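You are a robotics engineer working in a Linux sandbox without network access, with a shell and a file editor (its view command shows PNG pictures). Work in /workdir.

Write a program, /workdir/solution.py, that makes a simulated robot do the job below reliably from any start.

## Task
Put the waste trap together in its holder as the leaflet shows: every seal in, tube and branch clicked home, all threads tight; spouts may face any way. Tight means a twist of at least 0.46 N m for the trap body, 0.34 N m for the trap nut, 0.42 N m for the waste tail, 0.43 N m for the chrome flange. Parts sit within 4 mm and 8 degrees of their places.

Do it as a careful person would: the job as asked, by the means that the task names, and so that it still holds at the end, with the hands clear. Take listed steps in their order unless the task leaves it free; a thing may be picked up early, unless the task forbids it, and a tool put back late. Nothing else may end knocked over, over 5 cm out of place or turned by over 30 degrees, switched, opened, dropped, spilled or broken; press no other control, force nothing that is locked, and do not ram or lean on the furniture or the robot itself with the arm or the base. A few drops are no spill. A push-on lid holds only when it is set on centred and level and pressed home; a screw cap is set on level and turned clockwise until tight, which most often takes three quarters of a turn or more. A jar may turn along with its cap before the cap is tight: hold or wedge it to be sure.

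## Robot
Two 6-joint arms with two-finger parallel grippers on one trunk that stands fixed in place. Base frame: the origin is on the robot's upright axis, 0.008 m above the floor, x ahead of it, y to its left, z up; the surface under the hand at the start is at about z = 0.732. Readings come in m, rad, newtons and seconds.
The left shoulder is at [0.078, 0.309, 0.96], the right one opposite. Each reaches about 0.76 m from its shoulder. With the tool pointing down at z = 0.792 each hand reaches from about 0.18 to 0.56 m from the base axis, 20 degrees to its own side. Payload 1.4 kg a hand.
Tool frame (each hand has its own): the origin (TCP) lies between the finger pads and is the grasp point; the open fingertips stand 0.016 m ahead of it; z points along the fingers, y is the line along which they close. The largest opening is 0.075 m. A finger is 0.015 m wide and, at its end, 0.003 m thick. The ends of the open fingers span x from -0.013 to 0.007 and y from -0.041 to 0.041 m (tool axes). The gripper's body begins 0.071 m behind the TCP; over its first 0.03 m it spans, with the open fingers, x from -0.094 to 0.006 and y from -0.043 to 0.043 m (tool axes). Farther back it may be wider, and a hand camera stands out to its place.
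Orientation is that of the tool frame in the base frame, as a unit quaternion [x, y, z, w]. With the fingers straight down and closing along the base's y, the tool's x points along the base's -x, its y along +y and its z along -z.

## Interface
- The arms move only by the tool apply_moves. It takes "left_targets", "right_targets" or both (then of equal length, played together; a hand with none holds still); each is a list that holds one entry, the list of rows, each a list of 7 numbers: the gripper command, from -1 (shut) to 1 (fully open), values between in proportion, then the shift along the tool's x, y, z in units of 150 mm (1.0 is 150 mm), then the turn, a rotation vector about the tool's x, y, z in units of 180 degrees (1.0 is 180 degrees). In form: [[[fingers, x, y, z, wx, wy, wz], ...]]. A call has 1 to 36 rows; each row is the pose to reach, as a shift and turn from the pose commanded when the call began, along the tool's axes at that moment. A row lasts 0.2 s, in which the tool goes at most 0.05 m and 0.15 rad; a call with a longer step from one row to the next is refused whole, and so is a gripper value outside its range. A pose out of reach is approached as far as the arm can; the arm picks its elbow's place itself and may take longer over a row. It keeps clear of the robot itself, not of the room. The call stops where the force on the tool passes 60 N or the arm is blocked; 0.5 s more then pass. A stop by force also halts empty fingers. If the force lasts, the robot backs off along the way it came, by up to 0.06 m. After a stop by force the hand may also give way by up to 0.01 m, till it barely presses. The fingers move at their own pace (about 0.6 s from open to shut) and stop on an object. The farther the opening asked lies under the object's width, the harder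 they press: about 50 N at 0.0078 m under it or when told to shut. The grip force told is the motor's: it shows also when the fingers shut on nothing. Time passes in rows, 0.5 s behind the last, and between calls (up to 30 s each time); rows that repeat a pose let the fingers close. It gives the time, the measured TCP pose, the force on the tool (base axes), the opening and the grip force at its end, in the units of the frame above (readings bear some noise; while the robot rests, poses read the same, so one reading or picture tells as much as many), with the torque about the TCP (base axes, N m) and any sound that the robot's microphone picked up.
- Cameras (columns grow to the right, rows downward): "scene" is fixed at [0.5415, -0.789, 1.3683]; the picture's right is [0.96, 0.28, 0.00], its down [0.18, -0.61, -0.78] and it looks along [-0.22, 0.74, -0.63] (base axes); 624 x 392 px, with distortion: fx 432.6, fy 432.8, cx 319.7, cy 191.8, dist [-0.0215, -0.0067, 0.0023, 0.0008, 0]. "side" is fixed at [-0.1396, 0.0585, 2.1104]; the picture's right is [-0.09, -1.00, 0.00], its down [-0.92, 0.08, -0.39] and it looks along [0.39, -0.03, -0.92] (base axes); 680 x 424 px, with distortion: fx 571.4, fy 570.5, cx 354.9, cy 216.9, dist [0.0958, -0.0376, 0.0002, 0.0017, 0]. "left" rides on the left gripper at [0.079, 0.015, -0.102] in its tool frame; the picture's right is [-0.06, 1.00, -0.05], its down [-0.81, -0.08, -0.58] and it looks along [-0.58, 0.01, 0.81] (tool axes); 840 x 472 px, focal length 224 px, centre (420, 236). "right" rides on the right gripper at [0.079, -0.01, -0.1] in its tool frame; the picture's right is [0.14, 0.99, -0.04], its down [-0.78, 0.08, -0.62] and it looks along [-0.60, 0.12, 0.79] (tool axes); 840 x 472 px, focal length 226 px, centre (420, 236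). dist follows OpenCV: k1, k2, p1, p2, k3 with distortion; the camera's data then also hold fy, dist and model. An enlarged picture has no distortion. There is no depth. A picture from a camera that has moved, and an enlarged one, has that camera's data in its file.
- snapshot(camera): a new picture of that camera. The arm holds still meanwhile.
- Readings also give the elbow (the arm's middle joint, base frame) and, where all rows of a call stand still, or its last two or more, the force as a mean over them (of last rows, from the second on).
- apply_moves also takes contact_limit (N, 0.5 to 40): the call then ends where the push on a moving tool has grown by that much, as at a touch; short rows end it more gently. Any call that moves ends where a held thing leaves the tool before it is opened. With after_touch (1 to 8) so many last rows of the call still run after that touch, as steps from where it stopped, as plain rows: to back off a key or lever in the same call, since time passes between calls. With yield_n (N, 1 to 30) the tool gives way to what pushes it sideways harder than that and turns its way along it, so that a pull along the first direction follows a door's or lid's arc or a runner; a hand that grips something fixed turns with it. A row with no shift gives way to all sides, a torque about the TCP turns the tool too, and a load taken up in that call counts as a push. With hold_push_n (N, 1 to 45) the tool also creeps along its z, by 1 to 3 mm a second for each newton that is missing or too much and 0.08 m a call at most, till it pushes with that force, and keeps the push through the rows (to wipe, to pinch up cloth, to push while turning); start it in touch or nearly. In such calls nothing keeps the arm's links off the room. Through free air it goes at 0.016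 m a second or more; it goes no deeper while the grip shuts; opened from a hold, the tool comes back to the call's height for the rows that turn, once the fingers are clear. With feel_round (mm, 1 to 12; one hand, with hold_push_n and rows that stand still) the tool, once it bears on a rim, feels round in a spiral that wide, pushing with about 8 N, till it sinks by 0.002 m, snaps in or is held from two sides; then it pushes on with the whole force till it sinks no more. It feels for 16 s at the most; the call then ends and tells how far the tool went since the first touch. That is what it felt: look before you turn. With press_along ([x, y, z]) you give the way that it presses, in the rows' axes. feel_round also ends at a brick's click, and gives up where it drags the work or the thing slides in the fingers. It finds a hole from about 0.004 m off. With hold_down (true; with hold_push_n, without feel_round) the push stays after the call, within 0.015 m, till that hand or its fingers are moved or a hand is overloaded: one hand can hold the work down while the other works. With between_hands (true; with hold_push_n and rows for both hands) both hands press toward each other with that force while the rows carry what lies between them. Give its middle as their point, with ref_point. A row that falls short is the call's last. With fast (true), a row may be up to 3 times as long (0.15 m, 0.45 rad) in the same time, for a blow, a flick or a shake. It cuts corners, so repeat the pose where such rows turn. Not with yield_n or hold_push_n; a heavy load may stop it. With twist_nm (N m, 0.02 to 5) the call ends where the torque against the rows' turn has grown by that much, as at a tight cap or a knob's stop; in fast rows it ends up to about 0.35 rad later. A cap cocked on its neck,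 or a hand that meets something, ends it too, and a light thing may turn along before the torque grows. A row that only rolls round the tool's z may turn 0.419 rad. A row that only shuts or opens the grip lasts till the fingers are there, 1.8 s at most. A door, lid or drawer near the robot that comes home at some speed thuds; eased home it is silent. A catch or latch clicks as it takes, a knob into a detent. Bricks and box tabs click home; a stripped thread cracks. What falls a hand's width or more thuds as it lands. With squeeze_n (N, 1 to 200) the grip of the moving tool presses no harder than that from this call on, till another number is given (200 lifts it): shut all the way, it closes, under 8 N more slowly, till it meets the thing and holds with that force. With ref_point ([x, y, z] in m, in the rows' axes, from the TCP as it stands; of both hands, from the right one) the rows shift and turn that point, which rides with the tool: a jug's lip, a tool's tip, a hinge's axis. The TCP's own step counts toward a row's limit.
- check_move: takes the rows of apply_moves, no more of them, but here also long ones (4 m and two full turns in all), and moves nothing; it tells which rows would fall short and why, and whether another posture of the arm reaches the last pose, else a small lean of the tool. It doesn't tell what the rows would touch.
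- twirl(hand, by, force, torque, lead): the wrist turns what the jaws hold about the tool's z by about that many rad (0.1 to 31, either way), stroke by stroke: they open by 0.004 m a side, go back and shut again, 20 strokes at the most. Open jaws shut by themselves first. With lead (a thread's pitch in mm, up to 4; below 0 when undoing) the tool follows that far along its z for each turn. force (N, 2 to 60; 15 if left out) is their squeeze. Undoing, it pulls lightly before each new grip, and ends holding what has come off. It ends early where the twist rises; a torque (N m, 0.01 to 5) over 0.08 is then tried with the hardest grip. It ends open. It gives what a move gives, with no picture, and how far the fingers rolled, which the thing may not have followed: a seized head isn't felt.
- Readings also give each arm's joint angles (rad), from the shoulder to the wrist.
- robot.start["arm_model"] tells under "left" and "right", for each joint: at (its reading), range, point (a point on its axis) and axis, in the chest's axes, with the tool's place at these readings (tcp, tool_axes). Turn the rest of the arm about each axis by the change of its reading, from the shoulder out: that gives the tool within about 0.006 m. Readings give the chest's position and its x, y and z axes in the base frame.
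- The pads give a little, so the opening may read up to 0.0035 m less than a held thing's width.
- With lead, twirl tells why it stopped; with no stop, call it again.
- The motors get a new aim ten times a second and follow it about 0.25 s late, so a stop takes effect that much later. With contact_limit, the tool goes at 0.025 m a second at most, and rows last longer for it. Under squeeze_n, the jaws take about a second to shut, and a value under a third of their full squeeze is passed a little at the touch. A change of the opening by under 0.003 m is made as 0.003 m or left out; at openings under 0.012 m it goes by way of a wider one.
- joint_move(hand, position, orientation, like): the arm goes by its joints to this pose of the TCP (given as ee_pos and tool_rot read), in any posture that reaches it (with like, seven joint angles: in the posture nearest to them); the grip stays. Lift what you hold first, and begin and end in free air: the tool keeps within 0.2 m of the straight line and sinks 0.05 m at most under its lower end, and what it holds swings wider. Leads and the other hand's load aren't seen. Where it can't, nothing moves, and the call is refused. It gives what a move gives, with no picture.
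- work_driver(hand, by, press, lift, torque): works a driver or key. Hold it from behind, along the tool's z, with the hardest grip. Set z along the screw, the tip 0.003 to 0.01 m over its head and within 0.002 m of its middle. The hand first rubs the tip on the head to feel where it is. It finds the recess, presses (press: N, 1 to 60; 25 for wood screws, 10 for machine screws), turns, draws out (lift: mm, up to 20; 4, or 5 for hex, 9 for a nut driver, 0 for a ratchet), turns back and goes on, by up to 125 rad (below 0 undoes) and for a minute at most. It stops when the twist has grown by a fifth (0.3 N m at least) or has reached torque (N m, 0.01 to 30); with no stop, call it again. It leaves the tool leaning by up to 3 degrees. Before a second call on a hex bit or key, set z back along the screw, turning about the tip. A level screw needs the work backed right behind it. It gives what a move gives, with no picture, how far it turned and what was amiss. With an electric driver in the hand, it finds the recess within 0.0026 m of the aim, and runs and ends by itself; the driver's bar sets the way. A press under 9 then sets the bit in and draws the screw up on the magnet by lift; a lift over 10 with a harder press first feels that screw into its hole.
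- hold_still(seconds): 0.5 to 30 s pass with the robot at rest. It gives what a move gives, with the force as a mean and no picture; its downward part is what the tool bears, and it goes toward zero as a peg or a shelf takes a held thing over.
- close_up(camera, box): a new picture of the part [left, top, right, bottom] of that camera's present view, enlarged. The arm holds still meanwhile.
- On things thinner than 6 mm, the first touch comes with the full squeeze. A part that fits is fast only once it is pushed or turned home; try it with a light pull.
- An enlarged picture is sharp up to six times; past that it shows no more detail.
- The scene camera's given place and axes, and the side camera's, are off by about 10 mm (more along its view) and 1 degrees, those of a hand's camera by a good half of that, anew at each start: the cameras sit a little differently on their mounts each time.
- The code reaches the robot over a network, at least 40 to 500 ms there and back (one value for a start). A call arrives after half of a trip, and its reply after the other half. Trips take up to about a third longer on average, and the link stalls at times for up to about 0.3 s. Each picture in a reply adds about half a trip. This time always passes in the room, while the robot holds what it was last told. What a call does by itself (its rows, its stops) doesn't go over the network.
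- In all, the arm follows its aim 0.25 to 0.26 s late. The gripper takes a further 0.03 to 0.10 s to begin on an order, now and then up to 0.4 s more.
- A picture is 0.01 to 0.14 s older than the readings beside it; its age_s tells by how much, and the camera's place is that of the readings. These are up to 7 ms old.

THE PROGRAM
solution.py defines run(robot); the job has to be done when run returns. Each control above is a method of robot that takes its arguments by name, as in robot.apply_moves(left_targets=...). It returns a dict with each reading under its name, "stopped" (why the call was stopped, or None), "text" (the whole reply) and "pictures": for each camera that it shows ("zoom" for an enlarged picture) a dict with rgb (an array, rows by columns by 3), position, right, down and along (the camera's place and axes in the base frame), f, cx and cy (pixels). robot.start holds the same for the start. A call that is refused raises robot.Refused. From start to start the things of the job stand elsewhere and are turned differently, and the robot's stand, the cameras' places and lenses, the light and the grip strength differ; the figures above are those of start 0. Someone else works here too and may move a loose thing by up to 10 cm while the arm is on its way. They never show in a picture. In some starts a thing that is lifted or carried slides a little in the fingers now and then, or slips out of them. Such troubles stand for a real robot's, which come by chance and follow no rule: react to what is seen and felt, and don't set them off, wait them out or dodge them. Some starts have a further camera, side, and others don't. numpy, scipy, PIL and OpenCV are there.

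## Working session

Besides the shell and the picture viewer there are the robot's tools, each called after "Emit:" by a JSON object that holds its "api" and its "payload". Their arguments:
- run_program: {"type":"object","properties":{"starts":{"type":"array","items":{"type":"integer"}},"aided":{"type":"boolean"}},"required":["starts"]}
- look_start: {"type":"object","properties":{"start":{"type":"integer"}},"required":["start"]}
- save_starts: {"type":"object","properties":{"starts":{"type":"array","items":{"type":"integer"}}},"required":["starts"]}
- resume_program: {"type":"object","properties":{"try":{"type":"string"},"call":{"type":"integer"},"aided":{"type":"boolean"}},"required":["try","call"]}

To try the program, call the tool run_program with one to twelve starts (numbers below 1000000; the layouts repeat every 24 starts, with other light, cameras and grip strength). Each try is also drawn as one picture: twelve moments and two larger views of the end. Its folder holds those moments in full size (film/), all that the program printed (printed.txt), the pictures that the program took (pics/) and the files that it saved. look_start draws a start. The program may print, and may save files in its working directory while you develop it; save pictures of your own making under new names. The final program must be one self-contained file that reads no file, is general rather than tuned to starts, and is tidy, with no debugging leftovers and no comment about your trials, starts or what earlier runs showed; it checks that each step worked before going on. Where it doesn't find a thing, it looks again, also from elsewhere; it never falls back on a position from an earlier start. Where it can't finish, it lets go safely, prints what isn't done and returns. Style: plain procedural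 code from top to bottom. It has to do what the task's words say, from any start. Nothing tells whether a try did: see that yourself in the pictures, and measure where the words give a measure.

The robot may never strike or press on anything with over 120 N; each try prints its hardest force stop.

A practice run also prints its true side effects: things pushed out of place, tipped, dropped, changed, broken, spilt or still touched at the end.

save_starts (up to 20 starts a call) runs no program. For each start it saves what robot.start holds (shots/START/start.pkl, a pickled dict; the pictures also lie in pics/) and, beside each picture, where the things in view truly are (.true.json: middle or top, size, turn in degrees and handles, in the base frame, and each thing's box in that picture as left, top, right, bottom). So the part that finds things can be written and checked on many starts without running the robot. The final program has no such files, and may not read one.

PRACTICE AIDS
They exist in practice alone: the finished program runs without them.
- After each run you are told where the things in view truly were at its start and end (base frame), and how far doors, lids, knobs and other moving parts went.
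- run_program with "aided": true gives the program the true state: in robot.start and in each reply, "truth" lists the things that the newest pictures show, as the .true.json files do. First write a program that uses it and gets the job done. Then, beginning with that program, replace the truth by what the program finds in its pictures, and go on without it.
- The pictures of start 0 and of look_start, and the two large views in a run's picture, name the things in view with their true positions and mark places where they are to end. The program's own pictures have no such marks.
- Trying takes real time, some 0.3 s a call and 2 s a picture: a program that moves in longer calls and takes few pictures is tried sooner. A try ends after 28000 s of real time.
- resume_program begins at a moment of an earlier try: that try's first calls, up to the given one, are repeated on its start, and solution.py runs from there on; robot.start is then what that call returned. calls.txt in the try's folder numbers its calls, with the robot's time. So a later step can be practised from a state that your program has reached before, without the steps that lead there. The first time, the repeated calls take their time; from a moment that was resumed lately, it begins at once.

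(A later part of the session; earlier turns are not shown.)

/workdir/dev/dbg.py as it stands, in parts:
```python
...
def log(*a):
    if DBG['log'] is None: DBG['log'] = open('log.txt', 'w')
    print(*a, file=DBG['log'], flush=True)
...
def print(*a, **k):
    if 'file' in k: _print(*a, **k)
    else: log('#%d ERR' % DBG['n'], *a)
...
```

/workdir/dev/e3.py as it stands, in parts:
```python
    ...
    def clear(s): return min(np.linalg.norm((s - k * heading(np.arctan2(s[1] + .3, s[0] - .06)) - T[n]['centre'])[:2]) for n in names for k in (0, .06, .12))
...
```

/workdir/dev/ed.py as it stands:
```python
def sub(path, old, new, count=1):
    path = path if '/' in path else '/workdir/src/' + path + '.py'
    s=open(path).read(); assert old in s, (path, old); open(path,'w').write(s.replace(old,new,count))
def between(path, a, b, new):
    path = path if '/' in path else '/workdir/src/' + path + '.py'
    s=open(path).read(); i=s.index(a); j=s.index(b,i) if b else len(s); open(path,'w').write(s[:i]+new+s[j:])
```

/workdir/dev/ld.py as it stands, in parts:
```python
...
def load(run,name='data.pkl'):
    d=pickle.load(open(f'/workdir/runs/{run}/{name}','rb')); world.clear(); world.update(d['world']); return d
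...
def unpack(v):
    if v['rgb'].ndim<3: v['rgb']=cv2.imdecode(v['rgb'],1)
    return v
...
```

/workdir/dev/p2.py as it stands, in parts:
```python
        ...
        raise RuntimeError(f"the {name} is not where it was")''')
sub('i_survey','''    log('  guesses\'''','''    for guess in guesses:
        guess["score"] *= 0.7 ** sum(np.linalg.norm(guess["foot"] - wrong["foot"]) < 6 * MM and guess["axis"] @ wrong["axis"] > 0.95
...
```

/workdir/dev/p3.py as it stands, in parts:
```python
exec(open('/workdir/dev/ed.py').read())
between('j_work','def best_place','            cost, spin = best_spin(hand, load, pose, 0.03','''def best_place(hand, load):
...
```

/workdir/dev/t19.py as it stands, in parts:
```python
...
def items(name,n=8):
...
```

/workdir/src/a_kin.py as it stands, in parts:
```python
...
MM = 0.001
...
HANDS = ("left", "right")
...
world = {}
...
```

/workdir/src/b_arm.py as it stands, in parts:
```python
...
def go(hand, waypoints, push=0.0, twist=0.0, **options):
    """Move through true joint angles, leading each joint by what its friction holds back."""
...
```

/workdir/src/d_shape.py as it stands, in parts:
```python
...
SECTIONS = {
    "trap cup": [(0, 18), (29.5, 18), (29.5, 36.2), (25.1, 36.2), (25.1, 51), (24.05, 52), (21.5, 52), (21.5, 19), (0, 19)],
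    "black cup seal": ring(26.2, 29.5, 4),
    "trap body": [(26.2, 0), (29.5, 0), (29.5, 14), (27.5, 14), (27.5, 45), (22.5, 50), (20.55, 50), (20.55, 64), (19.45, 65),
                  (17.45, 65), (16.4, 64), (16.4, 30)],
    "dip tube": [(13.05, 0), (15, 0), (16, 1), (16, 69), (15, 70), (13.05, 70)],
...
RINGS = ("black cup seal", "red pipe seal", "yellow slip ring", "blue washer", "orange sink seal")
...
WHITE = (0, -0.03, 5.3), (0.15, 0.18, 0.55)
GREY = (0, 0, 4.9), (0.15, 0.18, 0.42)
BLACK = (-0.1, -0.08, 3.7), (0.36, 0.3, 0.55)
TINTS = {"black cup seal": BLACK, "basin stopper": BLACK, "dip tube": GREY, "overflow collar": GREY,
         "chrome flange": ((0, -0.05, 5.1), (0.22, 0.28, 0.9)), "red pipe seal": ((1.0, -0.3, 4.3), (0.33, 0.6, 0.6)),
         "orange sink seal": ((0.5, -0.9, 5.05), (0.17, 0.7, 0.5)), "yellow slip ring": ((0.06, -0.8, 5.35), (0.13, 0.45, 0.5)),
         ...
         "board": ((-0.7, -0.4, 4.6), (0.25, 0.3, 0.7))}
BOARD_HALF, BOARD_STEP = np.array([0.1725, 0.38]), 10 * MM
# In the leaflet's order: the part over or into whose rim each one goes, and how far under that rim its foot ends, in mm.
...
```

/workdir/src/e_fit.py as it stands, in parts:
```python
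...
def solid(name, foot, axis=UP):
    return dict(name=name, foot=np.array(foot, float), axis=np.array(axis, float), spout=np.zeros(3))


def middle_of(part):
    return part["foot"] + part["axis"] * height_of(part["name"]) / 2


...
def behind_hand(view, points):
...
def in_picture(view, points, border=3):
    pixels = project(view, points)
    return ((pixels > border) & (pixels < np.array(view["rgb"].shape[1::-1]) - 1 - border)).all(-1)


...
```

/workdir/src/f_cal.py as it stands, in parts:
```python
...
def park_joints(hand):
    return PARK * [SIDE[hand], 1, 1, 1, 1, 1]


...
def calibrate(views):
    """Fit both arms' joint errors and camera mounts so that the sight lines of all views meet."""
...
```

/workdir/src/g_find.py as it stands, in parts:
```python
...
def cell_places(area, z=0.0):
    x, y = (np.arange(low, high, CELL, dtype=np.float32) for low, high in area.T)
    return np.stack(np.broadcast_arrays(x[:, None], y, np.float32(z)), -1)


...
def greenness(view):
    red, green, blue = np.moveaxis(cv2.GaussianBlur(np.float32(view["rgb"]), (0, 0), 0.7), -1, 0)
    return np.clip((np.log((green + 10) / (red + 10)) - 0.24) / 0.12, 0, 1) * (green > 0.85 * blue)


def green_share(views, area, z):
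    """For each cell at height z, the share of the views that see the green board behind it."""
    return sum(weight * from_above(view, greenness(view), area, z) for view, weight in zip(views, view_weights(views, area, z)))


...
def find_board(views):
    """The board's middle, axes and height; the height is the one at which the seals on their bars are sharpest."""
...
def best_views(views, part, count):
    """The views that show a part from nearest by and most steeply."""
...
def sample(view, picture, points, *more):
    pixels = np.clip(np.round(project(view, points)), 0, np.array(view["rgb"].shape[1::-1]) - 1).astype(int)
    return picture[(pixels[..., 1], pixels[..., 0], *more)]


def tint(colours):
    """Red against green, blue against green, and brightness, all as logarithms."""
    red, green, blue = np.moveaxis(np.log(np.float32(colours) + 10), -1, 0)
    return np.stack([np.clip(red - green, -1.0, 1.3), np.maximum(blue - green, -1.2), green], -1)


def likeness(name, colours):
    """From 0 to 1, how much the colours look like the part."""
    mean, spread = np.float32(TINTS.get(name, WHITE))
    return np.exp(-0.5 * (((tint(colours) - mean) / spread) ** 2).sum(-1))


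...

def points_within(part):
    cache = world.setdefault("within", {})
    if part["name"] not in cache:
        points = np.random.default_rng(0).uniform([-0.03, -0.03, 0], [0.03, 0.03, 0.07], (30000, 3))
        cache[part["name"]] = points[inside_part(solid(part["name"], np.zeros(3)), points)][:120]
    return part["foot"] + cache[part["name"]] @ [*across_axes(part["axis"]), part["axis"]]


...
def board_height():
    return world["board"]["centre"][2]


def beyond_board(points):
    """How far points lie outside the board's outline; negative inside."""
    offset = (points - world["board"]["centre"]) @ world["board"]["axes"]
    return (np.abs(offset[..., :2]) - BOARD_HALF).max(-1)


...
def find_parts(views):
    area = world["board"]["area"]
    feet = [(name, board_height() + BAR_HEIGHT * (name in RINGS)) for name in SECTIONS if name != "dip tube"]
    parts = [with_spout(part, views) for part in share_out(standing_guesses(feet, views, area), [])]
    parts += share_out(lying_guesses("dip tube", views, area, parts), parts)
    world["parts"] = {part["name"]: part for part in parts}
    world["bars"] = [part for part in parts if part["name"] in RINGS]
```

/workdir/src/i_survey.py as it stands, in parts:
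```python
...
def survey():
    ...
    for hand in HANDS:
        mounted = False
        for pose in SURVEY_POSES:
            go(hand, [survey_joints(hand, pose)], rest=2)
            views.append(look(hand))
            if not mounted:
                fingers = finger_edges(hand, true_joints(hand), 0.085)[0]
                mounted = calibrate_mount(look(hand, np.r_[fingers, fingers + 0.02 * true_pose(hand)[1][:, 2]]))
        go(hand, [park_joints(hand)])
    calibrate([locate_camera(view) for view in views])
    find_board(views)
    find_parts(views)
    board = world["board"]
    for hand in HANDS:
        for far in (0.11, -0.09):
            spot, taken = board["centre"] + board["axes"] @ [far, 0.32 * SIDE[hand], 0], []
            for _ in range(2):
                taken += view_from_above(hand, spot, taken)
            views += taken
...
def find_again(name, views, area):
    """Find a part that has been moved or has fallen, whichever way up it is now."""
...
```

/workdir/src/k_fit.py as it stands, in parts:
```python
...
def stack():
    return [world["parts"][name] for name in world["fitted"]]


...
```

```bash
cd /workdir; cat > dev/u11.py <<'E'
exec(open('/workdir/dev/ld.py').read())
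import re
rows=[]
def surveys():
    for d in sorted(glob.glob('/workdir/runs/0[34]*_start*')):
        if not os.path.exists(d+'/sv.pkl'): continue
        fs=sorted(glob.glob(d+'/views*.pkl'),key=lambda f:int(re.findall(r'views(\d+)',f)[0]))
        if fs and 55<int(re.findall(r'views(\d+)',fs[0])[0])<80: yield int(d.split('start')[-1]),fs[0]
if __name__=='__main__':
  for s,f in surveys():
    V,w,T=pickle.load(open(f,'rb')); world.clear(); world.update(w); V=[unpack(v) for v in V]
    out=[]
    for h in HANDS:
        t=[np.median(tint(v['rgb'][::3,::3])[greenness(v)[::3,::3]>.9],0) for v in V if v['hand']==h]
        out+= [np.median(t,0), np.ptp(np.array(t)[:,2])]
    rows.append((min(out[0][2],out[2][2]),s,len(V),*out,[round(float(world['parts'][n]['score']),2) if n in world['parts'] else 0 for n in ('black cup seal','basin stopper')],min(round(float(p['score']),2) for p in world['parts'].values())))
  np.set_printoptions(precision=2)
  for r in sorted(rows,key=lambda r:r[0]): print(r[1],r[3],'%.1f'%r[4],r[5],'%.1f'%r[6],*r[7:])
E
python3 dev/u11.py
```

```text
74 [-0.77 -0.54  4.06] 0.3 [-0.66 -0.37  4.24] 0.6 [0.28, 0.13] 0.13
55 [-0.56 -0.46  4.28] 0.2 [-0.53 -0.45  4.28] 0.4 [0.14, 0.24] 0.14
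22 [-0.53 -0.33  4.48] 0.2 [-0.65 -0.36  4.38] 0.4 [0.28, 0.32] 0.28
4 [-0.72 -0.21  4.47] 0.5 [-0.69 -0.12  4.6 ] 0.2 [0.25, 0.39] 0.25
19 [-0.51 -0.49  4.55] 0.2 [-0.65 -0.42  4.64] 0.2 [0.33, 0.38] 0.33
16 [-0.65 -0.3   4.56] 0.4 [-0.51 -0.19  4.63] 0.3 [0.57, 0.33] 0.33
50 [-0.64 -0.39  4.6 ] 0.4 [-0.62 -0.37  4.91] 0.2 [0.46, 0.48] 0.46
52 [-0.45 -0.22  4.62] 0.5 [-0.52 -0.13  4.74] 0.3 [0.54, 0.46] 0.46
80 [-0.51 -0.52  4.76] 0.1 [-0.49 -0.45  4.63] 0.3 [0.3, 0.4] 0.3
17 [-0.41 -0.24  4.66] 0.3 [-0.5  -0.31  4.83] 0.3 [0.71, 0.41] 0.41
65 [-0.56 -0.13  4.67] 0.2 [-0.68 -0.26  4.72] 0.2 [0.54, 0.34] 0.34
53 [-0.45 -0.43  4.69] 0.2 [-0.48 -0.36  4.69] 0.2 [0.29, 0.4] 0.29
10 [-0.58 -0.51  4.71] 0.2 [-0.5 -0.5  4.9] 0.2 [0.26, 0.24] 0.24
18 [-0.55 -0.32  4.72] 0.2 [-0.43 -0.27  4.8 ] 0.3 [0.57, 0.54] 0.54
21 [-0.67 -0.33  4.73] 0.3 [-0.54 -0.35  4.72] 0.4 [0.44, 0.52] 0.44
15 [-0.66 -0.35  4.74] 0.2 [-0.54 -0.26  4.74] 0.2 [0.27, 0.31] 0.27
89 [-0.49 -0.24  4.82] 0.3 [-0.44 -0.3   4.76] 0.1 [0.53, 0.27] 0.27
116 [-0.38 -0.17  4.79] 0.1 [-0.37 -0.2   4.96] 0.3 [0.66, 0.42] 0.42
44 [-0.44 -0.43  4.8 ] 0.1 [-0.4  -0.4   4.94] 0.2 [0.35, 0.54] 0.23
70 [-0.46 -0.32  4.8 ] 0.3 [-0.42 -0.4   4.95] 0.4 [0.55, 0.48] 0.48
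29 [-0.69 -0.33  4.82] 0.4 [-0.63 -0.23  4.82] 0.3 [0.48, 0.39] 0.39
27 [-0.41 -0.24  4.85] 0.3 [-0.43 -0.16  4.84] 0.4 [0.61, 0.58] 0.58
8 [-0.47 -0.3   4.84] 0.2 [-0.52 -0.35  4.87] 0.2 [0.63, 0.5] 0.3
60 [-0.49 -0.28  4.86] 0.3 [-0.58 -0.17  5.07] 0.3 [0.52, 0.72] 0.52
67 [-0.4  -0.27  4.86] 0.2 [-0.49 -0.35  5.01] 0.2 [0.49, 0.34] 0.34
75 [-0.47 -0.31  4.87] 0.3 [-0.5 -0.3  5. ] 0.1 [0.66, 0.53] 0.53
32 [-0.41 -0.23  4.87] 0.1 [-0.41 -0.32  4.93] 0.3 [0.49, 0.52] 0.32
33 [-0.42 -0.15  4.88] 0.3 [-0.54 -0.24  4.89] 0.5 [0.48, 0.4] 0.4
20 [-0.53 -0.41  4.9 ] 0.2 [-0.55 -0.42  4.89] 0.3 [0.51, 0.55] 0.51
56 [-0.47 -0.19  4.89] 0.2 [-0.52 -0.27  5.06] 0.4 [0.76, 0.62] 0.31
77 [-0.48 -0.27  4.9 ] 0.2 [-0.46 -0.21  4.91] 0.1 [0.57, 0.49] 0.49
48 [-0.52 -0.34  4.9 ] 0.2 [-0.56 -0.39  5.15] 0.1 [0.38, 0.47] 0.38
64 [-0.52 -0.27  4.91] 0.1 [-0.5  -0.43  5.02] 0.1 [0.6, 0.63] 0.6
91 [-0.46 -0.26  4.91] 0.2 [-0.48 -0.23  5.07] 0.1 [0.56, 0.4] 0.4
7 [-0.63 -0.33  4.92] 0.3 [-0.43 -0.28  4.93] 0.4 [0.36, 0.66] 0.36
63 [-0.41 -0.27  4.92] 0.2 [-0.38 -0.18  4.95] 0.2 [0.65, 0.45] 0.45
37 [-0.46 -0.3   4.97] 0.1 [-0.46 -0.26  4.93] 0.2 [0.54, 0.74] 0.2
23 [-0.64 -0.57  4.93] 0.1 [-0.56 -0.49  4.99] 0.2 [0.18, 0.64] 0.18
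68 [-0.49 -0.41  4.95] 0.2 [-0.42 -0.37  5.23] 0.1 [0.54, 0.44] 0.25
9 [-0.53 -0.16  4.95] 0.3 [-0.44 -0.09  4.98] 0.5 [0.51, 0.39] 0.39
11 [-0.38 -0.21  4.96] 0.1 [-0.38 -0.24  5.05] 0.2 [0.69, 0.5] 0.5
59 [-0.54 -0.33  4.98] 0.2 [-0.5  -0.31  5.11] 0.2 [0.47, 0.58] 0.26
43 [-0.45 -0.39  5.  ] 0.2 [-0.42 -0.41  5.02] 0.1 [0.53, 0.33] 0.33
62 [-0.51 -0.22  5.16] 0.3 [-0.5  -0.13  5.01] 0.5 [0.48, 0.37] 0.37
13 [-0.51 -0.21  5.02] 0.2 [-0.58 -0.38  5.13] 0.2 [0.63, 0.7] 0.26
12 [-0.52 -0.21  5.03] 0.4 [-0.44 -0.13  5.09] 0.4 [0.65, 0.57] 0.57
87 [-0.4  -0.25  5.08] 0.1 [-0.54 -0.27  5.18] 0.3 [0.47, 0.34] 0.34
14 [-0.39 -0.28  5.09] 0.1 [-0.38 -0.25  5.24] 0.2 [0.52, 0.37] 0.37
25 [-0.44 -0.35  5.15] 0.2 [-0.45 -0.31  5.15] 0.2 [0.37, 0.34] 0.28
6 [-0.42 -0.17  5.19] 0.2 [-0.46 -0.18  5.27] 0.2 [0.59, 0.57] 0.51
```

```bash
cd /workdir && cat > dev/u12.py <<'E'
__name__='x'
exec(open('/workdir/dev/u11.py').read())
D={}
for s,f in surveys():
    V,w,T=pickle.load(open(f,'rb')); world.clear(); world.update(w); V=[unpack(v) for v in V]
    P=dict(world['parts'])
    if s==74:
        P['black cup seal']=solid('black cup seal',[.284,.155,.747]); P.pop('waste tail')
    for h in HANDS:
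        vs=[v for v in V if v['hand']==h]
        d={'board':np.concatenate([v['rgb'][::7,::7][greenness(v)[::7,::7]>.9] for v in vs])}
        for n,p in P.items():
            if n in T and np.linalg.norm((middle_of(p)-T[n]['centre'])[:2])>.04: print('off',s,n); continue
            near=[v for v in best_views(V,p,6) if v['hand']==h]
            if near: d[n]=np.concatenate([sample(v,v['rgb'],points_within(p)) for v in near])
        D[s,h]=d
pickle.dump(D,open('/workdir/dev/cols.pkl','wb'))
E
python3 dev/u12.py; cat > dev/u13.py <<'E'
exec(open('/workdir/dev/ld.py').read())
D=pickle.load(open('/workdir/dev/cols.pkl','rb'))
W=['trap cup','trap body','trap nut','hose branch','waste tail']
ks=sorted(D,key=lambda k:np.median(D[k]['board'][:,1]))
f=lambda a,q=50:'%3d,%3d,%3d'%tuple(np.percentile(a,q,axis=0)) if a is not None else ' '*11
print('board white50 white85 black stopper red yellow blue orange')
for k in ks[:10]+ks[10::6]:
    d=D[k]; w=np.concatenate([d[n] for n in W if n in d])
    print('%3d%s'%(k[0],k[1][0]),'|'.join([f(d['board']),f(w),f(w,85),*[f(d.get(n)) for n in ('black cup seal','basin stopper','red pipe seal','yellow slip ring','blue washer','orange sink seal')]]))
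E
python3 dev/u13.py
```

```text
off 13 dip tube
off 13 dip tube
off 22 overflow collar
off 22 overflow collar
off 52 overflow collar
off 52 overflow collar
off 70 hose branch
off 70 overflow collar
off 70 hose branch
off 70 overflow collar
board white50 white85 black stopper red yellow blue orange
 74l  17, 49, 25|159,153,150|222,219,218|  7,  9,  2|  9,  4,  3|           |142,114, 23|           |141, 74,  8
 55r  32, 62, 36|152,137,129|211,194,190| 11, 12,  4|           |           |178,140, 59| 37, 83,133|           
 55l  32, 63, 36|147,133,123|222,206,194| 15, 19,  8| 22, 14, 12|107, 37, 12|           |           |160, 88, 13
 74r  30, 65, 43|189,184,175|241,235,228|  8, 20,  9|           |113, 40, 15|           | 54, 98,190|           
 22r  31, 70, 46|147,154,140|192,204,193| 10, 18,  6|           |122, 37, 17|           | 40, 92,166|           
 22l  42, 78, 53|172,168,155|219,214,201| 20, 24, 13| 20, 18, 15|150, 40, 19|193,172, 53|           |197, 98, 13
  4l  34, 79, 62|164,179,176|230,250,249|  7, 16, 13| 24, 30, 36|           |191,182, 76|           |162,102, 21
 19l  48, 86, 49|201,190,172|223,211,193| 25, 27, 14| 36, 34, 24|156, 48, 42|           |           |182, 94, 56
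 52l  48, 86, 66|181,174,169|221,213,212| 28, 36, 28| 34, 37, 36|126, 53, 37|213,178, 93|           |226,132, 67
 16l  42, 87, 63|141,139,139|209,207,211| 29, 37, 36| 21, 23, 31|158, 52, 37|           | 45, 98,201|           
 50l  41, 87, 56|151,146,137|211,203,194| 19, 25, 16| 21, 19, 18|118, 42, 12|218,194, 81|           |181,107, 22
 80r  53, 93, 56|189,181,163|236,231,213| 30, 30, 18| 32, 26, 18|137, 51, 24|           | 39, 93,150|217,130, 44
 65r  47,102, 76|185,191,179|221,226,219| 27, 39, 32|           |           |207,188, 88| 51,118,188|           
 89r  65,108, 77|214,202,186|244,233,221| 35, 40, 29|           |           |207,177, 80| 64,107,180|           
 18r  69,112, 83|213,201,193|251,241,235| 43, 47, 39|           |196, 80, 49|           | 62,114,215|232,145, 81
 60l  68,117, 86|198,186,177|237,227,219| 54, 62, 52| 34, 35, 34|208,107, 78|214,180,101|           |231,155, 94
 20l  68,122, 77|248,241,226|255,255,253| 35, 41, 28| 37, 35, 31|194, 71, 60|250,228,108|           |246,139, 69
 20r  67,124, 78|189,186,174|229,227,218| 24, 32, 19|           |           |239,206,104| 47,118,189|           
 77r  76,126,100|247,243,229|255,255,254| 46, 57, 47|           |207, 85, 77|           | 75,127,230|           
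 70r  80,128, 82|206,201,177|255,254,238| 31, 34, 25|           |204, 83, 66|           |           |254,167,104
 37l  80,132, 95|211,223,203|242,252,234| 55, 64, 54| 41, 43, 42|217, 90, 92|           |           |249,168,131
 75r  79,138, 99|224,231,228|241,248,246|           |           |189, 92, 93|           |           |221,150,128
 56r  82,144,108|220,231,211|254,255,250| 39, 48, 42| 31, 36, 37|210, 95, 76|           | 76,145,231|250,175, 99
 14l 100,153,114|244,239,226|255,255,249| 58, 59, 51| 55, 53, 50|           |236,208,128|           |230,156,100
 62l  92,161,127|207,209,205|243,242,237| 61, 69, 69| 60, 63, 69|           |230,204,106|           |252,172,104
```

```bash
cd /workdir && python3 - <<'E'
import re
s=open('dev/u12.py').read()
s=s.replace("""d={'board':np.concatenate([v['rgb'][::7,::7][greenness(v)[::7,::7]>.9] for v in vs])}""","""pts=cell_places(world['board']['area'],board_height())[::8,::8].reshape(-1,3); pts=pts[beyond_board(pts)<-.02]
        d={'board':np.concatenate([sample(v,v['rgb'],pts[in_picture(v,pts)&~behind_hand(v,pts)&(np.linalg.norm(pts-v['place'],axis=1)<.4)]) for v in vs])}""")
open('dev/u12.py','w').write(s)
E
python3 dev/u12.py >/dev/null; cat > dev/u14.py <<'E'
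exec(open('/workdir/dev/ld.py').read())
D=pickle.load(open('/workdir/dev/cols.pkl','rb'))
L=lambda c:np.log((np.float32(c)+10)/265)
B={k:np.median(L(d['board']),0) for k,d in D.items()}
B0=np.median(list(B.values()),0); print('B0',265*np.exp(B0)-10)
np.set_printoptions(precision=2)
names=['black cup seal','basin stopper','red pipe seal','yellow slip ring','blue washer','orange sink seal','dip tube','overflow collar','waste tail','trap nut','chrome flange']
for kk in (0,.5,.75,1):
    print('k',kk)
    for n in names:
        cs=[265*np.exp(L(d[n])*(B0/B[k])**kk)-10 for k,d in D.items() if n in d]
        med=np.array([np.median(tint(c),0) for c in cs]); lk=np.array([likeness(n,c).mean() for c in cs])
        print('  %-8s'%n.split()[0 if n in RINGS else -1],med.mean(0),med.std(0),'like',np.percentile(lk,[0,5,50]),'asblack %.2f'%max(likeness('black cup seal',c).mean() for c in cs))
E
python3 dev/u14.py
```

```text
B0 [ 74.499 124.499  89.   ]
k 0
  black    [-0.17 -0.22  4.  ] [0.12 0.14 0.31] like [0.13 0.19 0.42] asblack 0.72
  stopper  [ 0.04 -0.04  3.83] [0.08 0.11 0.3 ] like [0.15 0.29 0.47] asblack 0.63
  red      [ 0.83 -0.34  4.4 ] [0.14 0.28 0.25] like [0.24 0.33 0.52] asblack 0.08
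  yellow   [ 0.1  -0.61  5.36] [0.05 0.2  0.14] like [0.25 0.43 0.65] asblack 0.02
  blue     [-0.55  0.47  4.87] [0.14 0.1  0.18] like [0.46 0.51 0.69] asblack 0.04
  orange   [ 0.42 -0.55  5.04] [0.09 0.33 0.17] like [0.18 0.25 0.55] asblack 0.03
  tube     [ 0.   -0.02  5.03] [0.05 0.06 0.19] like [0.31 0.48 0.67] asblack 0.42
  collar   [-0.03 -0.01  4.97] [0.06 0.06 0.27] like [0.3  0.41 0.55] asblack 0.44
  tail     [ 0.01 -0.05  5.24] [0.04 0.05 0.16] like [0.49 0.56 0.73] asblack 0.23
  nut      [ 0.01 -0.05  5.36] [0.04 0.05 0.21] like [0.26 0.5  0.76] asblack 0.27
  flange   [ 0.03 -0.07  5.22] [0.04 0.06 0.26] like [0.4  0.62 0.78] asblack 0.34
k 0.5
  black    [-0.15 -0.23  4.04] [0.12 0.1  0.16] like [0.19 0.3  0.47] asblack 0.62
  stopper  [ 0.04 -0.05  3.88] [0.1  0.08 0.15] like [0.21 0.34 0.5 ] asblack 0.64
  red      [ 0.81 -0.35  4.44] [0.12 0.26 0.13] like [0.29 0.37 0.54] asblack 0.08
  yellow   [ 0.09 -0.6   5.37] [0.05 0.14 0.11] like [0.34 0.41 0.67] asblack 0.02
  blue     [-0.53  0.47  4.88] [0.12 0.08 0.1 ] like [0.52 0.57 0.73] asblack 0.04
  orange   [ 0.41 -0.55  5.06] [0.05 0.3  0.1 ] like [0.25 0.34 0.59] asblack 0.06
  tube     [ 0.   -0.02  5.05] [0.04 0.04 0.12] like [0.41 0.51 0.7 ] asblack 0.25
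  collar   [-0.02 -0.01  4.99] [0.05 0.04 0.19] like [0.38 0.45 0.57] asblack 0.33
  tail     [ 0.01 -0.06  5.25] [0.04 0.03 0.13] like [0.56 0.62 0.74] asblack 0.16
  nut      [ 0.01 -0.05  5.37] [0.03 0.04 0.17] like [0.44 0.57 0.76] asblack 0.22
  flange   [ 0.03 -0.07  5.24] [0.04 0.05 0.22] like [0.58 0.65 0.78] asblack 0.19
k 0.75
  black    [-0.14 -0.23  4.04] [0.15 0.11 0.2 ] like [0.18 0.26 0.45] asblack 0.61
  stopper  [ 0.05 -0.04  3.9 ] [0.14 0.11 0.19] like [0.14 0.29 0.49] asblack 0.64
  red      [ 0.81 -0.35  4.45] [0.16 0.25 0.12] like [0.26 0.33 0.53] asblack 0.08
  yellow   [ 0.09 -0.6   5.38] [0.05 0.13 0.1 ] like [0.26 0.37 0.7 ] asblack 0.03
  blue     [-0.52  0.47  4.88] [0.11 0.09 0.09] like [0.47 0.51 0.72] asblack 0.04
  orange   [ 0.41 -0.55  5.06] [0.06 0.29 0.09] like [0.29 0.36 0.58] asblack 0.08
  tube     [ 0.   -0.02  5.06] [0.05 0.04 0.1 ] like [0.34 0.51 0.7 ] asblack 0.18
  collar   [-0.02 -0.02  4.99] [0.06 0.04 0.16] like [0.38 0.43 0.56] asblack 0.27
  tail     [ 0.02 -0.06  5.26] [0.04 0.03 0.13] like [0.57 0.6  0.74] asblack 0.16
  nut      [ 0.01 -0.05  5.38] [0.03 0.04 0.15] like [0.49 0.57 0.76] asblack 0.19
  flange   [ 0.03 -0.07  5.24] [0.04 0.05 0.21] like [0.56 0.62 0.78] asblack 0.18
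k 1
  black    [-0.13 -0.23  4.03] [0.19 0.14 0.3 ] like [0.07 0.2  0.41] asblack 0.63
  stopper  [ 0.06 -0.04  3.9 ] [0.18 0.15 0.28] like [0.08 0.17 0.45] asblack 0.63
  red      [ 0.81 -0.35  4.45] [0.2  0.26 0.15] like [0.16 0.27 0.48] asblack 0.08
  yellow   [ 0.09 -0.6   5.38] [0.06 0.13 0.09] like [0.17 0.34 0.7 ] asblack 0.05
  blue     [-0.51  0.48  4.87] [0.11 0.12 0.11] like [0.23 0.44 0.68] asblack 0.04
  orange   [ 0.41 -0.54  5.06] [0.08 0.28 0.09] like [0.24 0.3  0.56] asblack 0.08
  tube     [ 0.01 -0.03  5.06] [0.06 0.05 0.1 ] like [0.27 0.42 0.68] asblack 0.17
  collar   [-0.01 -0.02  4.99] [0.06 0.05 0.15] like [0.32 0.38 0.53] asblack 0.29
  tail     [ 0.02 -0.06  5.26] [0.04 0.03 0.13] like [0.49 0.54 0.73] asblack 0.17
  nut      [ 0.01 -0.05  5.39] [0.03 0.04 0.14] like [0.52 0.57 0.75] asblack 0.20
  flange   [ 0.03 -0.07  5.24] [0.04 0.05 0.21] like [0.53 0.61 0.76] asblack 0.17
```

```bash
cd /workdir && grep -n "tint(\|likeness(\|greenness(" src/*.py | cut -c1-170; python3 - <<'E'
exec(open('/workdir/dev/ld.py').read())
D=pickle.load(open('/workdir/dev/cols.pkl','rb'))
t=np.array([np.median(tint(d['board']),0) for d in D.values()]); print(np.percentile(t,[0,5,50,95,100],axis=0))
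print([k for k,x in zip(D,t) if x[0]>-.34])
E
cat src/f_cal.py
```

```text
src/g_find.py:34:def greenness(view):
src/g_find.py:41:    return sum(weight * from_above(view, greenness(view), area, z) for view, weight in zip(views, view_weights(views, area, z)))
src/g_find.py:121:def tint(colours):
src/g_find.py:127:def likeness(name, colours):
src/g_find.py:130:    return np.exp(-0.5 * (((tint(colours) - mean) / spread) ** 2).sum(-1))
src/g_find.py:134:    return np.mean([likeness(name, sample(view, view["rgb"], points)) for view in views], axis=0)
src/j_work.py:76:    odds = (likeness(guesses[0]["name"], colours) / (likeness("paper", colours) + likeness("board", colours) + 0.11)) ** 2
[[-0.739 -0.563  4.078]
 [-0.652 -0.478  4.487]
 [-0.478 -0.297  4.902]
 [-0.348 -0.138  5.154]
 [-0.292 -0.089  5.283]]
[(116, 'right')]


# ---------------------------------------------------------------- self-calibration

# Poses from which the left hand looks over the board: x, y, z, azimuth, lean. The right hand mirrors them.
SURVEY_POSES = [(0.33, 0.33, 0.96, 5, 0), (0.40, 0.36, 0.93, 80, -25), (0.47, 0.20, 0.93, 45, 25),
                (0.38, 0.10, 0.91, 55, -15), (0.27, 0.12, 0.90, -15, 0), (0.41, 0.03, 0.91, -30, 10),
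                (0.52, 0.15, 0.97, -25, 30), (0.50, 0.10, 0.90, 10, 50), (0.43, 0.20, 0.91, -110, -20), (0.50, 0.36, 0.93, -60, 20)]
PARK = np.array([0.9, -0.1, 1.75, 1.3, 0.0, 0.0])
# An arm's fit: six joint offsets (degrees), its camera's shift (mm) and turn (degrees), and the sag of three joints.
FIT_SPREAD = np.array([2.0] * 6 + [0.3] * 3 + [0.6] * 3 + [0.6] * 3)
FINGER_OUTLINE = np.array([(6.6, 16.3, -31.3), (6.4, 7.6, -10.3), (6.6, 2.4, 16.3), (5.6, 0, 16.5), (-6.3, 0, 15.8),
                           (-31, 0.8, -12)]) * MM


def park_joints(hand):
    return PARK * [SIDE[hand], 1, 1, 1, 1, 1]


def survey_joints(hand, pose):
    x, y, z, azimuth, lean = pose
    return joints_for(hand, np.array([x, y * SIDE[hand], z]), tool_axes(azimuth * SIDE[hand] * DEG, lean * DEG))


def clear_of_hand(view):
    """A mask of the pixels that do not show the camera's own hand."""
    position, axes, _ = arm_at(view["hand"], view["q"])
    outline = np.array([[0.007, 0.05, 0.025], [0.01, 0.075, -0.06], [0.01, 0.075, -0.14]])
    outline = project(view, position + np.r_[outline, outline[::-1] * [1, -1, 1]] @ axes.T)
    return cv2.fillPoly(np.ones(view["rgb"].shape[:2], np.uint8), [np.int32(outline)], 0)


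def features(view):
    gray, mask = cv2.cvtColor(view["rgb"], cv2.COLOR_RGB2GRAY), clear_of_hand(view)
    points, codes = cv2.SIFT_create(2000, contrastThreshold=0.015, enable_precise_upscale=True).detectAndCompute(gray, mask)
    flat = (np.array([point.pt for point in points]) - view["centre"]) / view["f"]
    return np.c_[flat, np.ones(len(flat))], np.sqrt(codes / codes.sum(1, keepdims=True))


def shared_features(views):
    """Pairs of sight lines, in their cameras' axes, that two views have of one spot."""
    found, pairs = [features(view) for view in views], []
    for i, (lines_i, codes_i) in enumerate(found):
        for j, (lines_j, codes_j) in enumerate(found[:i]):
            distance = 2 - 2 * codes_i @ codes_j.T
            best, (first, second) = distance.argmin(1), np.partition(distance, 1, axis=1)[:, :2].T
            good = (first < 0.62 * second) & (distance.argmin(0)[best] == np.arange(len(best)))
            a, b = lines_i[good], lines_j[best[good]]
            near = np.abs(miss_angles(views[i], views[j], unit(a), unit(b))) < 9 * DEG
            if near.sum() < 20:
                continue
            _, agree = cv2.findEssentialMat(a[near, :2], b[near, :2], np.eye(3), cv2.RANSAC, 0.999, 1.2 / views[i]["f"])
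            if agree is not None and agree.sum() >= 15:
                chosen = np.flatnonzero(near)[agree.ravel() > 0]
                chosen = chosen[::1 + len(chosen) // 80]
                pairs.append((i, j, unit(a[chosen]), unit(b[chosen])))
    return pairs


def miss_angles(one, other, a, b):
    """By what angle sight lines of two views miss each other."""
    base, a, b = unit(other["place"] - one["place"]), a @ one["axes"].T, b @ other["axes"].T
    normal_a, normal_b = np.cross(base, a), np.cross(base, b)
    return (normal_a * b).sum(1) / np.sqrt((normal_a ** 2).sum(1) + (normal_b ** 2).sum(1) + 1e-3)


def robust_fit(residuals, start, spread, scales, step=1e-3):
    """Gauss-Newton with a prior about the start and a Cauchy loss whose scale shrinks."""
    values = np.array(start, float)
    for scale in scales:
        now = residuals(values)
        slopes = np.transpose([(residuals(values + step * e) - now) / step for e in np.eye(len(values))])
        weighted = slopes / (1 + (now / scale) ** 2)[:, None]
        values = values - np.linalg.solve(weighted.T @ slopes + np.diag(spread ** -2.0),
                                          weighted.T @ now + (values - start) / spread ** 2)
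    return values


def finger_edges(hand, q, gap):
    position, axes, _ = arm_at(hand, q)
    sides = np.diff(FINGER_OUTLINE, axis=0)
    counts = np.ceil(np.linalg.norm(sides, axis=1) / (1.4 * MM)).astype(int)
    shares = np.concatenate([(np.arange(count) + 0.5) / count for count in counts])[:, None]
    directions = np.repeat(sides, counts, axis=0)
    points = np.repeat(FINGER_OUTLINE[:-1], counts, axis=0) + shares * directions + [0, gap / 2, 0]
    return position + np.r_[points, points * [1, -1, 1]] @ axes.T, unit(np.r_[directions, directions * [1, -1, 1]]) @ axes.T


def calibrate_mount(view):
    """Find where a camera sits on its hand from the fingers' outline in its picture."""
    hand = view["hand"]
    position, axes, _ = arm_at(hand, view["q"])
    points, directions = finger_edges(hand, view["q"], view["gap"])
    rough = rough_shift(view, points, directions, 22 * MM, 20 * MM)
    shift, _, share = fit_edges([(view, points + rough, directions)], position + rough, 5 * MM, 0.6 * DEG)
    if share > 0.6:
        world[hand]["fit"][6:9] -= (rough + shift) @ axes / MM
    return share > 0.6


def calibrate(views):
    """Fit both arms' joint errors and camera mounts so that the sight lines of all views meet."""
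    pairs = shared_features(views)

    def residuals(values):
        for view in views:
            locate_camera(view, values.reshape(2, -1)[HANDS.index(view["hand"])])
        return np.concatenate([miss_angles(views[i], views[j], a, b) for i, j, a, b in pairs]) / (0.25 * DEG)

    values = robust_fit(residuals, np.concatenate([world[hand]["fit"] for hand in HANDS]), np.tile(FIT_SPREAD, 2), [10, 5, 3, 2, 1, 0.7, 0.5, 0.5])
    for hand, fit in zip(HANDS, values.reshape(2, -1)):
        world[hand]["fit"] = fit
    return np.median(np.abs(residuals(values)))
```

```bash
cd /workdir && cat dev/ed.py && python3 - <<'E'
exec(open('/workdir/dev/ed.py').read())
between('g_find','def greenness(view):','def green_share(','''def tint(colours, gamma):
    """Red against green, blue against green, and brightness, all as logarithms."""
    red, green, blue = np.moveaxis(np.float32(gamma) * np.log((np.float32(colours) + 10) / 265), -1, 0)
    return np.stack([np.clip(red - green, -1.0, 1.3), np.maximum(blue - green, -1.2), green + 5.58], -1)


def balance_colours(hand, views):
    """Offset part of a camera's brightness and colour cast, going by how it shows the green board."""
    colours = np.concatenate([view["rgb"][::7, ::7].reshape(-1, 3) for view in views if view["hand"] == hand])
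    red, blue, brightness = tint(colours, 1).T
    board = np.median(colours[(red < -0.17) & (blue < 0.05) & (brightness > 3.3)], axis=0)
    world[hand]["gamma"] = (np.log((BOARD_COLOUR + 10) / 265) / np.log((board + 10) / 265)) ** 0.55


def greenness(view):
    red, blue, _ = np.moveaxis(tint(cv2.GaussianBlur(view["rgb"], (0, 0), 0.7), world[view["hand"]]["gamma"]), -1, 0)
    return np.clip((-red - 0.22) / 0.12, 0, 1) * (blue < 0.15)


''')
between('g_find','''def tint(colours):''','def points_within(','''def likeness(name, view, colours):
    """From 0 to 1, how much colours of a view look like the part."""
    mean, spread = np.float32(TINTS.get(name, WHITE))
    return np.exp(-0.5 * (((tint(colours, world[view["hand"]]["gamma"]) - mean) / spread) ** 2).sum(-1))


def colour_match(name, views, points):
    return np.mean([likeness(name, view, sample(view, view["rgb"], points)) for view in views], axis=0)


''')
sub('j_work','''    odds = (likeness(guesses[0]["name"], colours) / (likeness("paper", colours) + likeness("board", colours) + 0.11)) ** 2
''','''    own, paper, board = (likeness(name, view, colours) for name in (guesses[0]["name"], "paper", "board"))
    odds = (own / (paper + board + 0.11)) ** 2
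''')
sub('d_shape','''BOARD_HALF, BOARD_STEP = np.array([0.1725, 0.38]), 10 * MM''','''BOARD_HALF, BOARD_STEP, BOARD_COLOUR = np.array([0.1725, 0.38]), 10 * MM, np.array([70, 120, 85])''')
sub('d_shape','''BLACK = (-0.1, -0.08, 3.7), (0.36, 0.3, 0.55)
TINTS = {"black cup seal": BLACK, "basin stopper": BLACK, "dip tube": GREY, "overflow collar": GREY,
''','''TINTS = {"black cup seal": ((-0.1, -0.16, 3.7), (0.36, 0.3, 0.55)), "basin stopper": ((-0.02, -0.06, 3.7), (0.36, 0.3, 0.55)),
         "dip tube": GREY, "overflow collar": GREY,
''')
sub('i_survey','''        go(hand, [park_joints(hand)])
    calibrate([''','''        go(hand, [park_joints(hand)])
        balance_colours(hand, views)
    calibrate([''')
E
sed -n 30,58p src/g_find.py; sed -n 130,142p src/g_find.py
cat > dev/u15.py <<'E'
__name__='x'
exec(open('/workdir/dev/u11.py').read())
part=int(sys.argv[1]); only=[int(a) for a in sys.argv[2:]]
for i,(s,f) in enumerate(surveys()):
    if (only and s not in only) or (not only and i%2!=part): continue
    V,w,T=pickle.load(open(f,'rb')); world.clear(); world.update(w); V=[unpack(v) for v in V]; old=dict(world['parts']); ob=world['board']; world['refuted']=[]
    for h in HANDS: balance_colours(h,V[:20])
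    find_board(V); find_parts(V)
    for name in [name for name in SECTIONS if name not in world["parts"]]:
        world["parts"].update({name: part for part in find_again(name, V, world["board"]["area"] + [[-0.04], [0.04]])})
    P=world['parts']; err={n:np.linalg.norm((middle_of(p)-T[n]['centre'])[:2]) for n,p in P.items() if n in T}
    lo=min(P,key=lambda n:P[n]['score'])
    print(s,np.round(world['left']['gamma'],2),'dboard',np.round((world['board']['centre']-ob['centre'])*1e3),'blk %.2f>%.2f'%(old['black cup seal']['score'],P['black cup seal']['score']),'min',lo.split()[-1],'%.2f'%P[lo]['score'],[n for n in SECTIONS if n not in P or err.get(n,0)>.04] or '',flush=True)
E
(python3 dev/u15.py 0 > dev/o0.txt 2>&1 &) ; timeout 570 python3 dev/u15.py 1 > dev/o1.txt 2>&1; cat dev/o0.txt dev/o1.txt
```

```text
def sub(path, old, new, count=1):
    path = path if '/' in path else '/workdir/src/' + path + '.py'
    s=open(path).read(); assert old in s, (path, old); open(path,'w').write(s.replace(old,new,count))
def between(path, a, b, new):
    path = path if '/' in path else '/workdir/src/' + path + '.py'
    s=open(path).read(); i=s.index(a); j=s.index(b,i) if b else len(s); open(path,'w').write(s[:i]+new+s[j:])
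        weights.append(shown * (sight[..., 2] / distance) ** 2 * np.minimum(0.25 / distance, 1))
    return np.float32(weights / (np.sum(weights, axis=0) + 0.05))


def tint(colours, gamma):
    """Red against green, blue against green, and brightness, all as logarithms."""
    red, green, blue = np.moveaxis(np.float32(gamma) * np.log((np.float32(colours) + 10) / 265), -1, 0)
    return np.stack([np.clip(red - green, -1.0, 1.3), np.maximum(blue - green, -1.2), green + 5.58], -1)


def balance_colours(hand, views):
    """Offset part of a camera's brightness and colour cast, going by how it shows the green board."""
    colours = np.concatenate([view["rgb"][::7, ::7].reshape(-1, 3) for view in views if view["hand"] == hand])
    red, blue, brightness = tint(colours, 1).T
    board = np.median(colours[(red < -0.17) & (blue < 0.05) & (brightness > 3.3)], axis=0)
    world[hand]["gamma"] = (np.log((BOARD_COLOUR + 10) / 265) / np.log((board + 10) / 265)) ** 0.55


def greenness(view):
    red, blue, _ = np.moveaxis(tint(cv2.GaussianBlur(view["rgb"], (0, 0), 0.7), world[view["hand"]]["gamma"]), -1, 0)
    return np.clip((-red - 0.22) / 0.12, 0, 1) * (blue < 0.15)


def green_share(views, area, z):
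    """For each cell at height z, the share of the views that see the green board behind it."""
    return sum(weight * from_above(view, greenness(view), area, z) for view, weight in zip(views, view_weights(views, area, z)))


def level_edges(views, weights, area, z):
def sample(view, picture, points, *more):
    pixels = np.clip(np.round(project(view, points)), 0, np.array(view["rgb"].shape[1::-1]) - 1).astype(int)
    return picture[(pixels[..., 1], pixels[..., 0], *more)]


def likeness(name, view, colours):
    """From 0 to 1, how much colours of a view look like the part."""
    mean, spread = np.float32(TINTS.get(name, WHITE))
    return np.exp(-0.5 * (((tint(colours, world[view["hand"]]["gamma"]) - mean) / spread) ** 2).sum(-1))


def colour_match(name, views, points):
    return np.mean([likeness(name, view, sample(view, view["rgb"], points)) for view in views], axis=0)
12 [1.02 1.08 1.13] dboard [-0. -0.  0.] blk 0.65>0.73 min stopper 0.63 
14 [1.21 1.25 1.19] dboard [ 0. -0.  0.] blk 0.52>0.65 min stopper 0.40 
16 [0.83 0.82 0.87] dboard [-0. -0.  0.] blk 0.57>0.53 min collar 0.52 
10 [0.9  0.89 0.85] dboard [ 0. -0.  0.] blk 0.26>0.43 min stopper 0.38 
18 [0.92 0.91 0.93] dboard [-0. -0.  0.] blk 0.57>0.51 min seal 0.51 
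Traceback (most recent call last):
  File "/workdir/dev/u15.py", line 10, in <module>
    world["parts"].update({name: part for part in find_again(name, V, world["board"]["area"] + [[-0.04], [0.04]])})
                                                  ~~~~~~~~~~^^^^^^^^^^^^^^^^^^^^^^^^^^^^^^^^^^^^^^^^^^^^^^^^^^^^^
  File "/workdir/src/i_survey.py", line 55, in find_again
    log('  guesses', [(r1(g['foot'], 1e3, 0), r1(g['axis']), round(float(g['score']), 2)) for g in sorted(guesses, key=lambda g: -g['score'])[:4]])
    ^^^
NameError: name 'log' is not defined. Did you mean: 'lo'?
13 [1.06 1.13 1.16] dboard [0. 0. 0.] blk 0.63>0.68 min tube 0.27 ['dip tube']
15 [0.88 0.91 0.92] dboard [ 0. -0.  0.] blk 0.27>0.34 min stopper 0.31 
17 [0.93 0.84 0.91] dboard [0. 0. 0.] blk 0.71>0.59 min stopper 0.42 
11 [1.13 1.1  1.15] dboard [-0. -0.  0.] blk 0.69>0.69 min stopper 0.60 
19 [0.88 0.82 0.81] dboard [1. 0. 0.] blk 0.33>0.46 min stopper 0.42 
21 [0.87 0.9  0.92] dboard [-0. -0.  0.] blk 0.44>0.52 min seal 0.52 
4 [0.78 0.76 0.85] dboard [-0. -0.  0.] blk 0.25>0.42 min seal 0.42 
7 [0.96 1.04 1.02] dboard [ 0. -0.  0.] blk 0.36>0.43 min seal 0.43 
9 [0.99 1.02 1.11] dboard [-0. -0.  0.] blk 0.51>0.53 min stopper 0.42 
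25 [1.19 1.33 1.17] dboard [ 0. -0.  0.] blk 0.37>0.48 min stopper 0.32 
32 [1.05 1.02 1.06] dboard [ 1. -0.  0.] blk 0.49>0.49 min collar 0.31 
37 [1.07 1.1  1.07] dboard [-0.  0.  0.] blk 0.54>0.63 min tube 0.38 
Traceback (most recent call last):
  File "/workdir/dev/u15.py", line 10, in <module>
    world["parts"].update({name: part for part in find_again(name, V, world["board"]["area"] + [[-0.04], [0.04]])})
                                                  ~~~~~~~~~~^^^^^^^^^^^^^^^^^^^^^^^^^^^^^^^^^^^^^^^^^^^^^^^^^^^^^
  File "/workdir/src/i_survey.py", line 55, in find_again
    log('  guesses', [(r1(g['foot'], 1e3, 0), r1(g['axis']), round(float(g['score']), 2)) for g in sorted(guesses, key=lambda g: -g['score'])[:4]])
    ^^^
NameError: name 'log' is not defined. Did you mean: 'lo'?
```

```bash
cd /workdir && pgrep -fa u15; grep -n "balance_colours\|def tint" src/*.py
sed -i "s/^part=int(sys.argv\[1\])/log=lambda *a:None\npart=int(sys.argv[1])/" dev/u15.py
(python3 dev/u15.py 0 20 22 6 8 23 27 33 43 44 48 50 52 53 55 59 60 62 63 64 > dev/o0.txt 2>&1 &) ; timeout 570 python3 dev/u15.py 1 74 65 70 116 29 56 67 68 75 77 80 87 89 91 > dev/o1.txt 2>&1; sleep 45; cat dev/o0.txt dev/o1.txt | sed -e 's/dboard \[ *-\?0\. *-\?0\. *-\?0\.\]//'
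```

```text
src/g_find.py:34:def tint(colours, gamma):
src/g_find.py:40:def balance_colours(hand, views):
src/i_survey.py:19:        balance_colours(hand, views)
Traceback (most recent call last):
  File "/workdir/dev/u15.py", line 11, in <module>
    world["parts"].update({name: part for part in find_again(name, V, world["board"]["area"] + [[-0.04], [0.04]])})
                                                  ~~~~~~~~~~^^^^^^^^^^^^^^^^^^^^^^^^^^^^^^^^^^^^^^^^^^^^^^^^^^^^^
  File "/workdir/src/i_survey.py", line 55, in find_again
    log('  guesses', [(r1(g['foot'], 1e3, 0), r1(g['axis']), round(float(g['score']), 2)) for g in sorted(guesses, key=lambda g: -g['score'])[:4]])
                       ^^
NameError: name 'r1' is not defined. Did you mean: 're'?
65 [0.89 0.87 0.98] dboard [-1.  0.  0.] blk 0.54>0.47 min stopper 0.37 
70 [0.98 0.95 0.97] dboard [-1. -0.  0.] blk 0.55>0.55 min stopper 0.54 ['hose branch', 'overflow collar']
Traceback (most recent call last):
  File "/workdir/dev/u15.py", line 11, in <module>
    world["parts"].update({name: part for part in find_again(name, V, world["board"]["area"] + [[-0.04], [0.04]])})
                                                  ~~~~~~~~~~^^^^^^^^^^^^^^^^^^^^^^^^^^^^^^^^^^^^^^^^^^^^^^^^^^^^^
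  File "/workdir/src/i_survey.py", line 55, in find_again
    log('  guesses', [(r1(g['foot'], 1e3, 0), r1(g['axis']), round(float(g['score']), 2)) for g in sorted(guesses, key=lambda g: -g['score'])[:4]])
                       ^^
NameError: name 'r1' is not defined. Did you mean: 're'?
```

```bash
cd /workdir && sed -i "s/^log=lambda \*a:None/log=r1=lambda *a:None/" dev/u15.py
(python3 dev/u15.py 0 20 22 6 8 23 27 33 43 44 48 50 52 53 55 59 60 > dev/o0.txt 2>&1 &) ; timeout 560 python3 dev/u15.py 1 62 63 64 74 116 29 56 67 68 75 77 80 87 89 91 > dev/o1.txt 2>&1; sleep 20; cat dev/o0.txt dev/o1.txt | sed -e 's/dboard \[ *-\?0\. *-\?0\. *-\?0\.\]//'
```

```text
20 [0.99 1.01 0.96]  blk 0.51>0.65 min collar 0.23 
22 [0.84 0.79 0.83]  blk 0.28>0.37 min seal 0.37 ['overflow collar']
6 [1.25 1.4  1.41]  blk 0.59>0.83 min collar 0.52 
8 [1.   0.98 0.99]  blk 0.63>0.60 min collar 0.30 
23 [0.97 1.06 0.92]  blk 0.18>0.55 min stopper 0.53 
27 [1.02 0.98 1.02]  blk 0.61>0.56 min seal 0.56 
33 [1.02 0.99 1.09]  blk 0.48>0.48 min seal 0.48 
43 [1.07 1.08 1.01]  blk 0.53>0.64 min stopper 0.40 
44 [0.99 0.95 0.91]  blk 0.35>0.49 min seal 0.49 ['overflow collar']
48 [1.   1.02 1.  ] dboard [-1.  0.  0.] blk 0.38>0.55 min stopper 0.44 
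50 [0.85 0.84 0.86]  blk 0.46>0.52 min seal 0.52 
52 [0.86 0.8  0.88]  blk 0.54>0.35 min seal 0.35 ['overflow collar']
53 [0.95 0.9  0.88]  blk 0.29>0.36 min seal 0.36 
55 [0.79 0.73 0.75]  blk 0.14>0.31 min seal 0.31 
59 [1.03 1.11 1.06]  blk 0.47>0.58 min seal 0.37 
62 [1.13 1.3  1.27]  blk 0.48>0.56 min stopper 0.41 
63 [1.06 1.04 1.05]  blk 0.65>0.63 min stopper 0.49 
64 [1.01 1.04 1.05]  blk 0.60>0.65 min collar 0.58 
116 [1.03 0.95 1.05]  blk 0.66>0.56 min stopper 0.49 ['overflow collar']
29 [0.88 0.93 0.94]  blk 0.48>0.55 min stopper 0.39 
56 [1.   0.99 1.07] dboard [-1.  1.  0.] blk 0.76>0.77 min collar 0.32 
67 [1.07 1.02 1.04]  blk 0.49>0.56 min stopper 0.40 
68 [1.04 1.08 0.99]  blk 0.54>0.57 min seal 0.39 ['overflow collar']
74 [0.71 0.67 0.69]  blk 0.28>0.33 min seal 0.33 
75 [1.01 1.   1.01] dboard [ 1. -0.  0.] blk 0.66>0.64 min stopper 0.57 
77 [1.03 1.04 1.06]  blk 0.57>0.61 min stopper 0.53 
80 [0.93 0.91 0.85]  blk 0.30>0.47 min collar 0.35 
87 [1.17 1.22 1.19]  blk 0.47>0.64 min stopper 0.40 
89 [0.97 0.95 0.99] dboard [-1.  0.  0.] blk 0.53>0.49 min stopper 0.24 
91 [1.05 1.05 1.06]  blk 0.56>0.61 min stopper 0.44 
```

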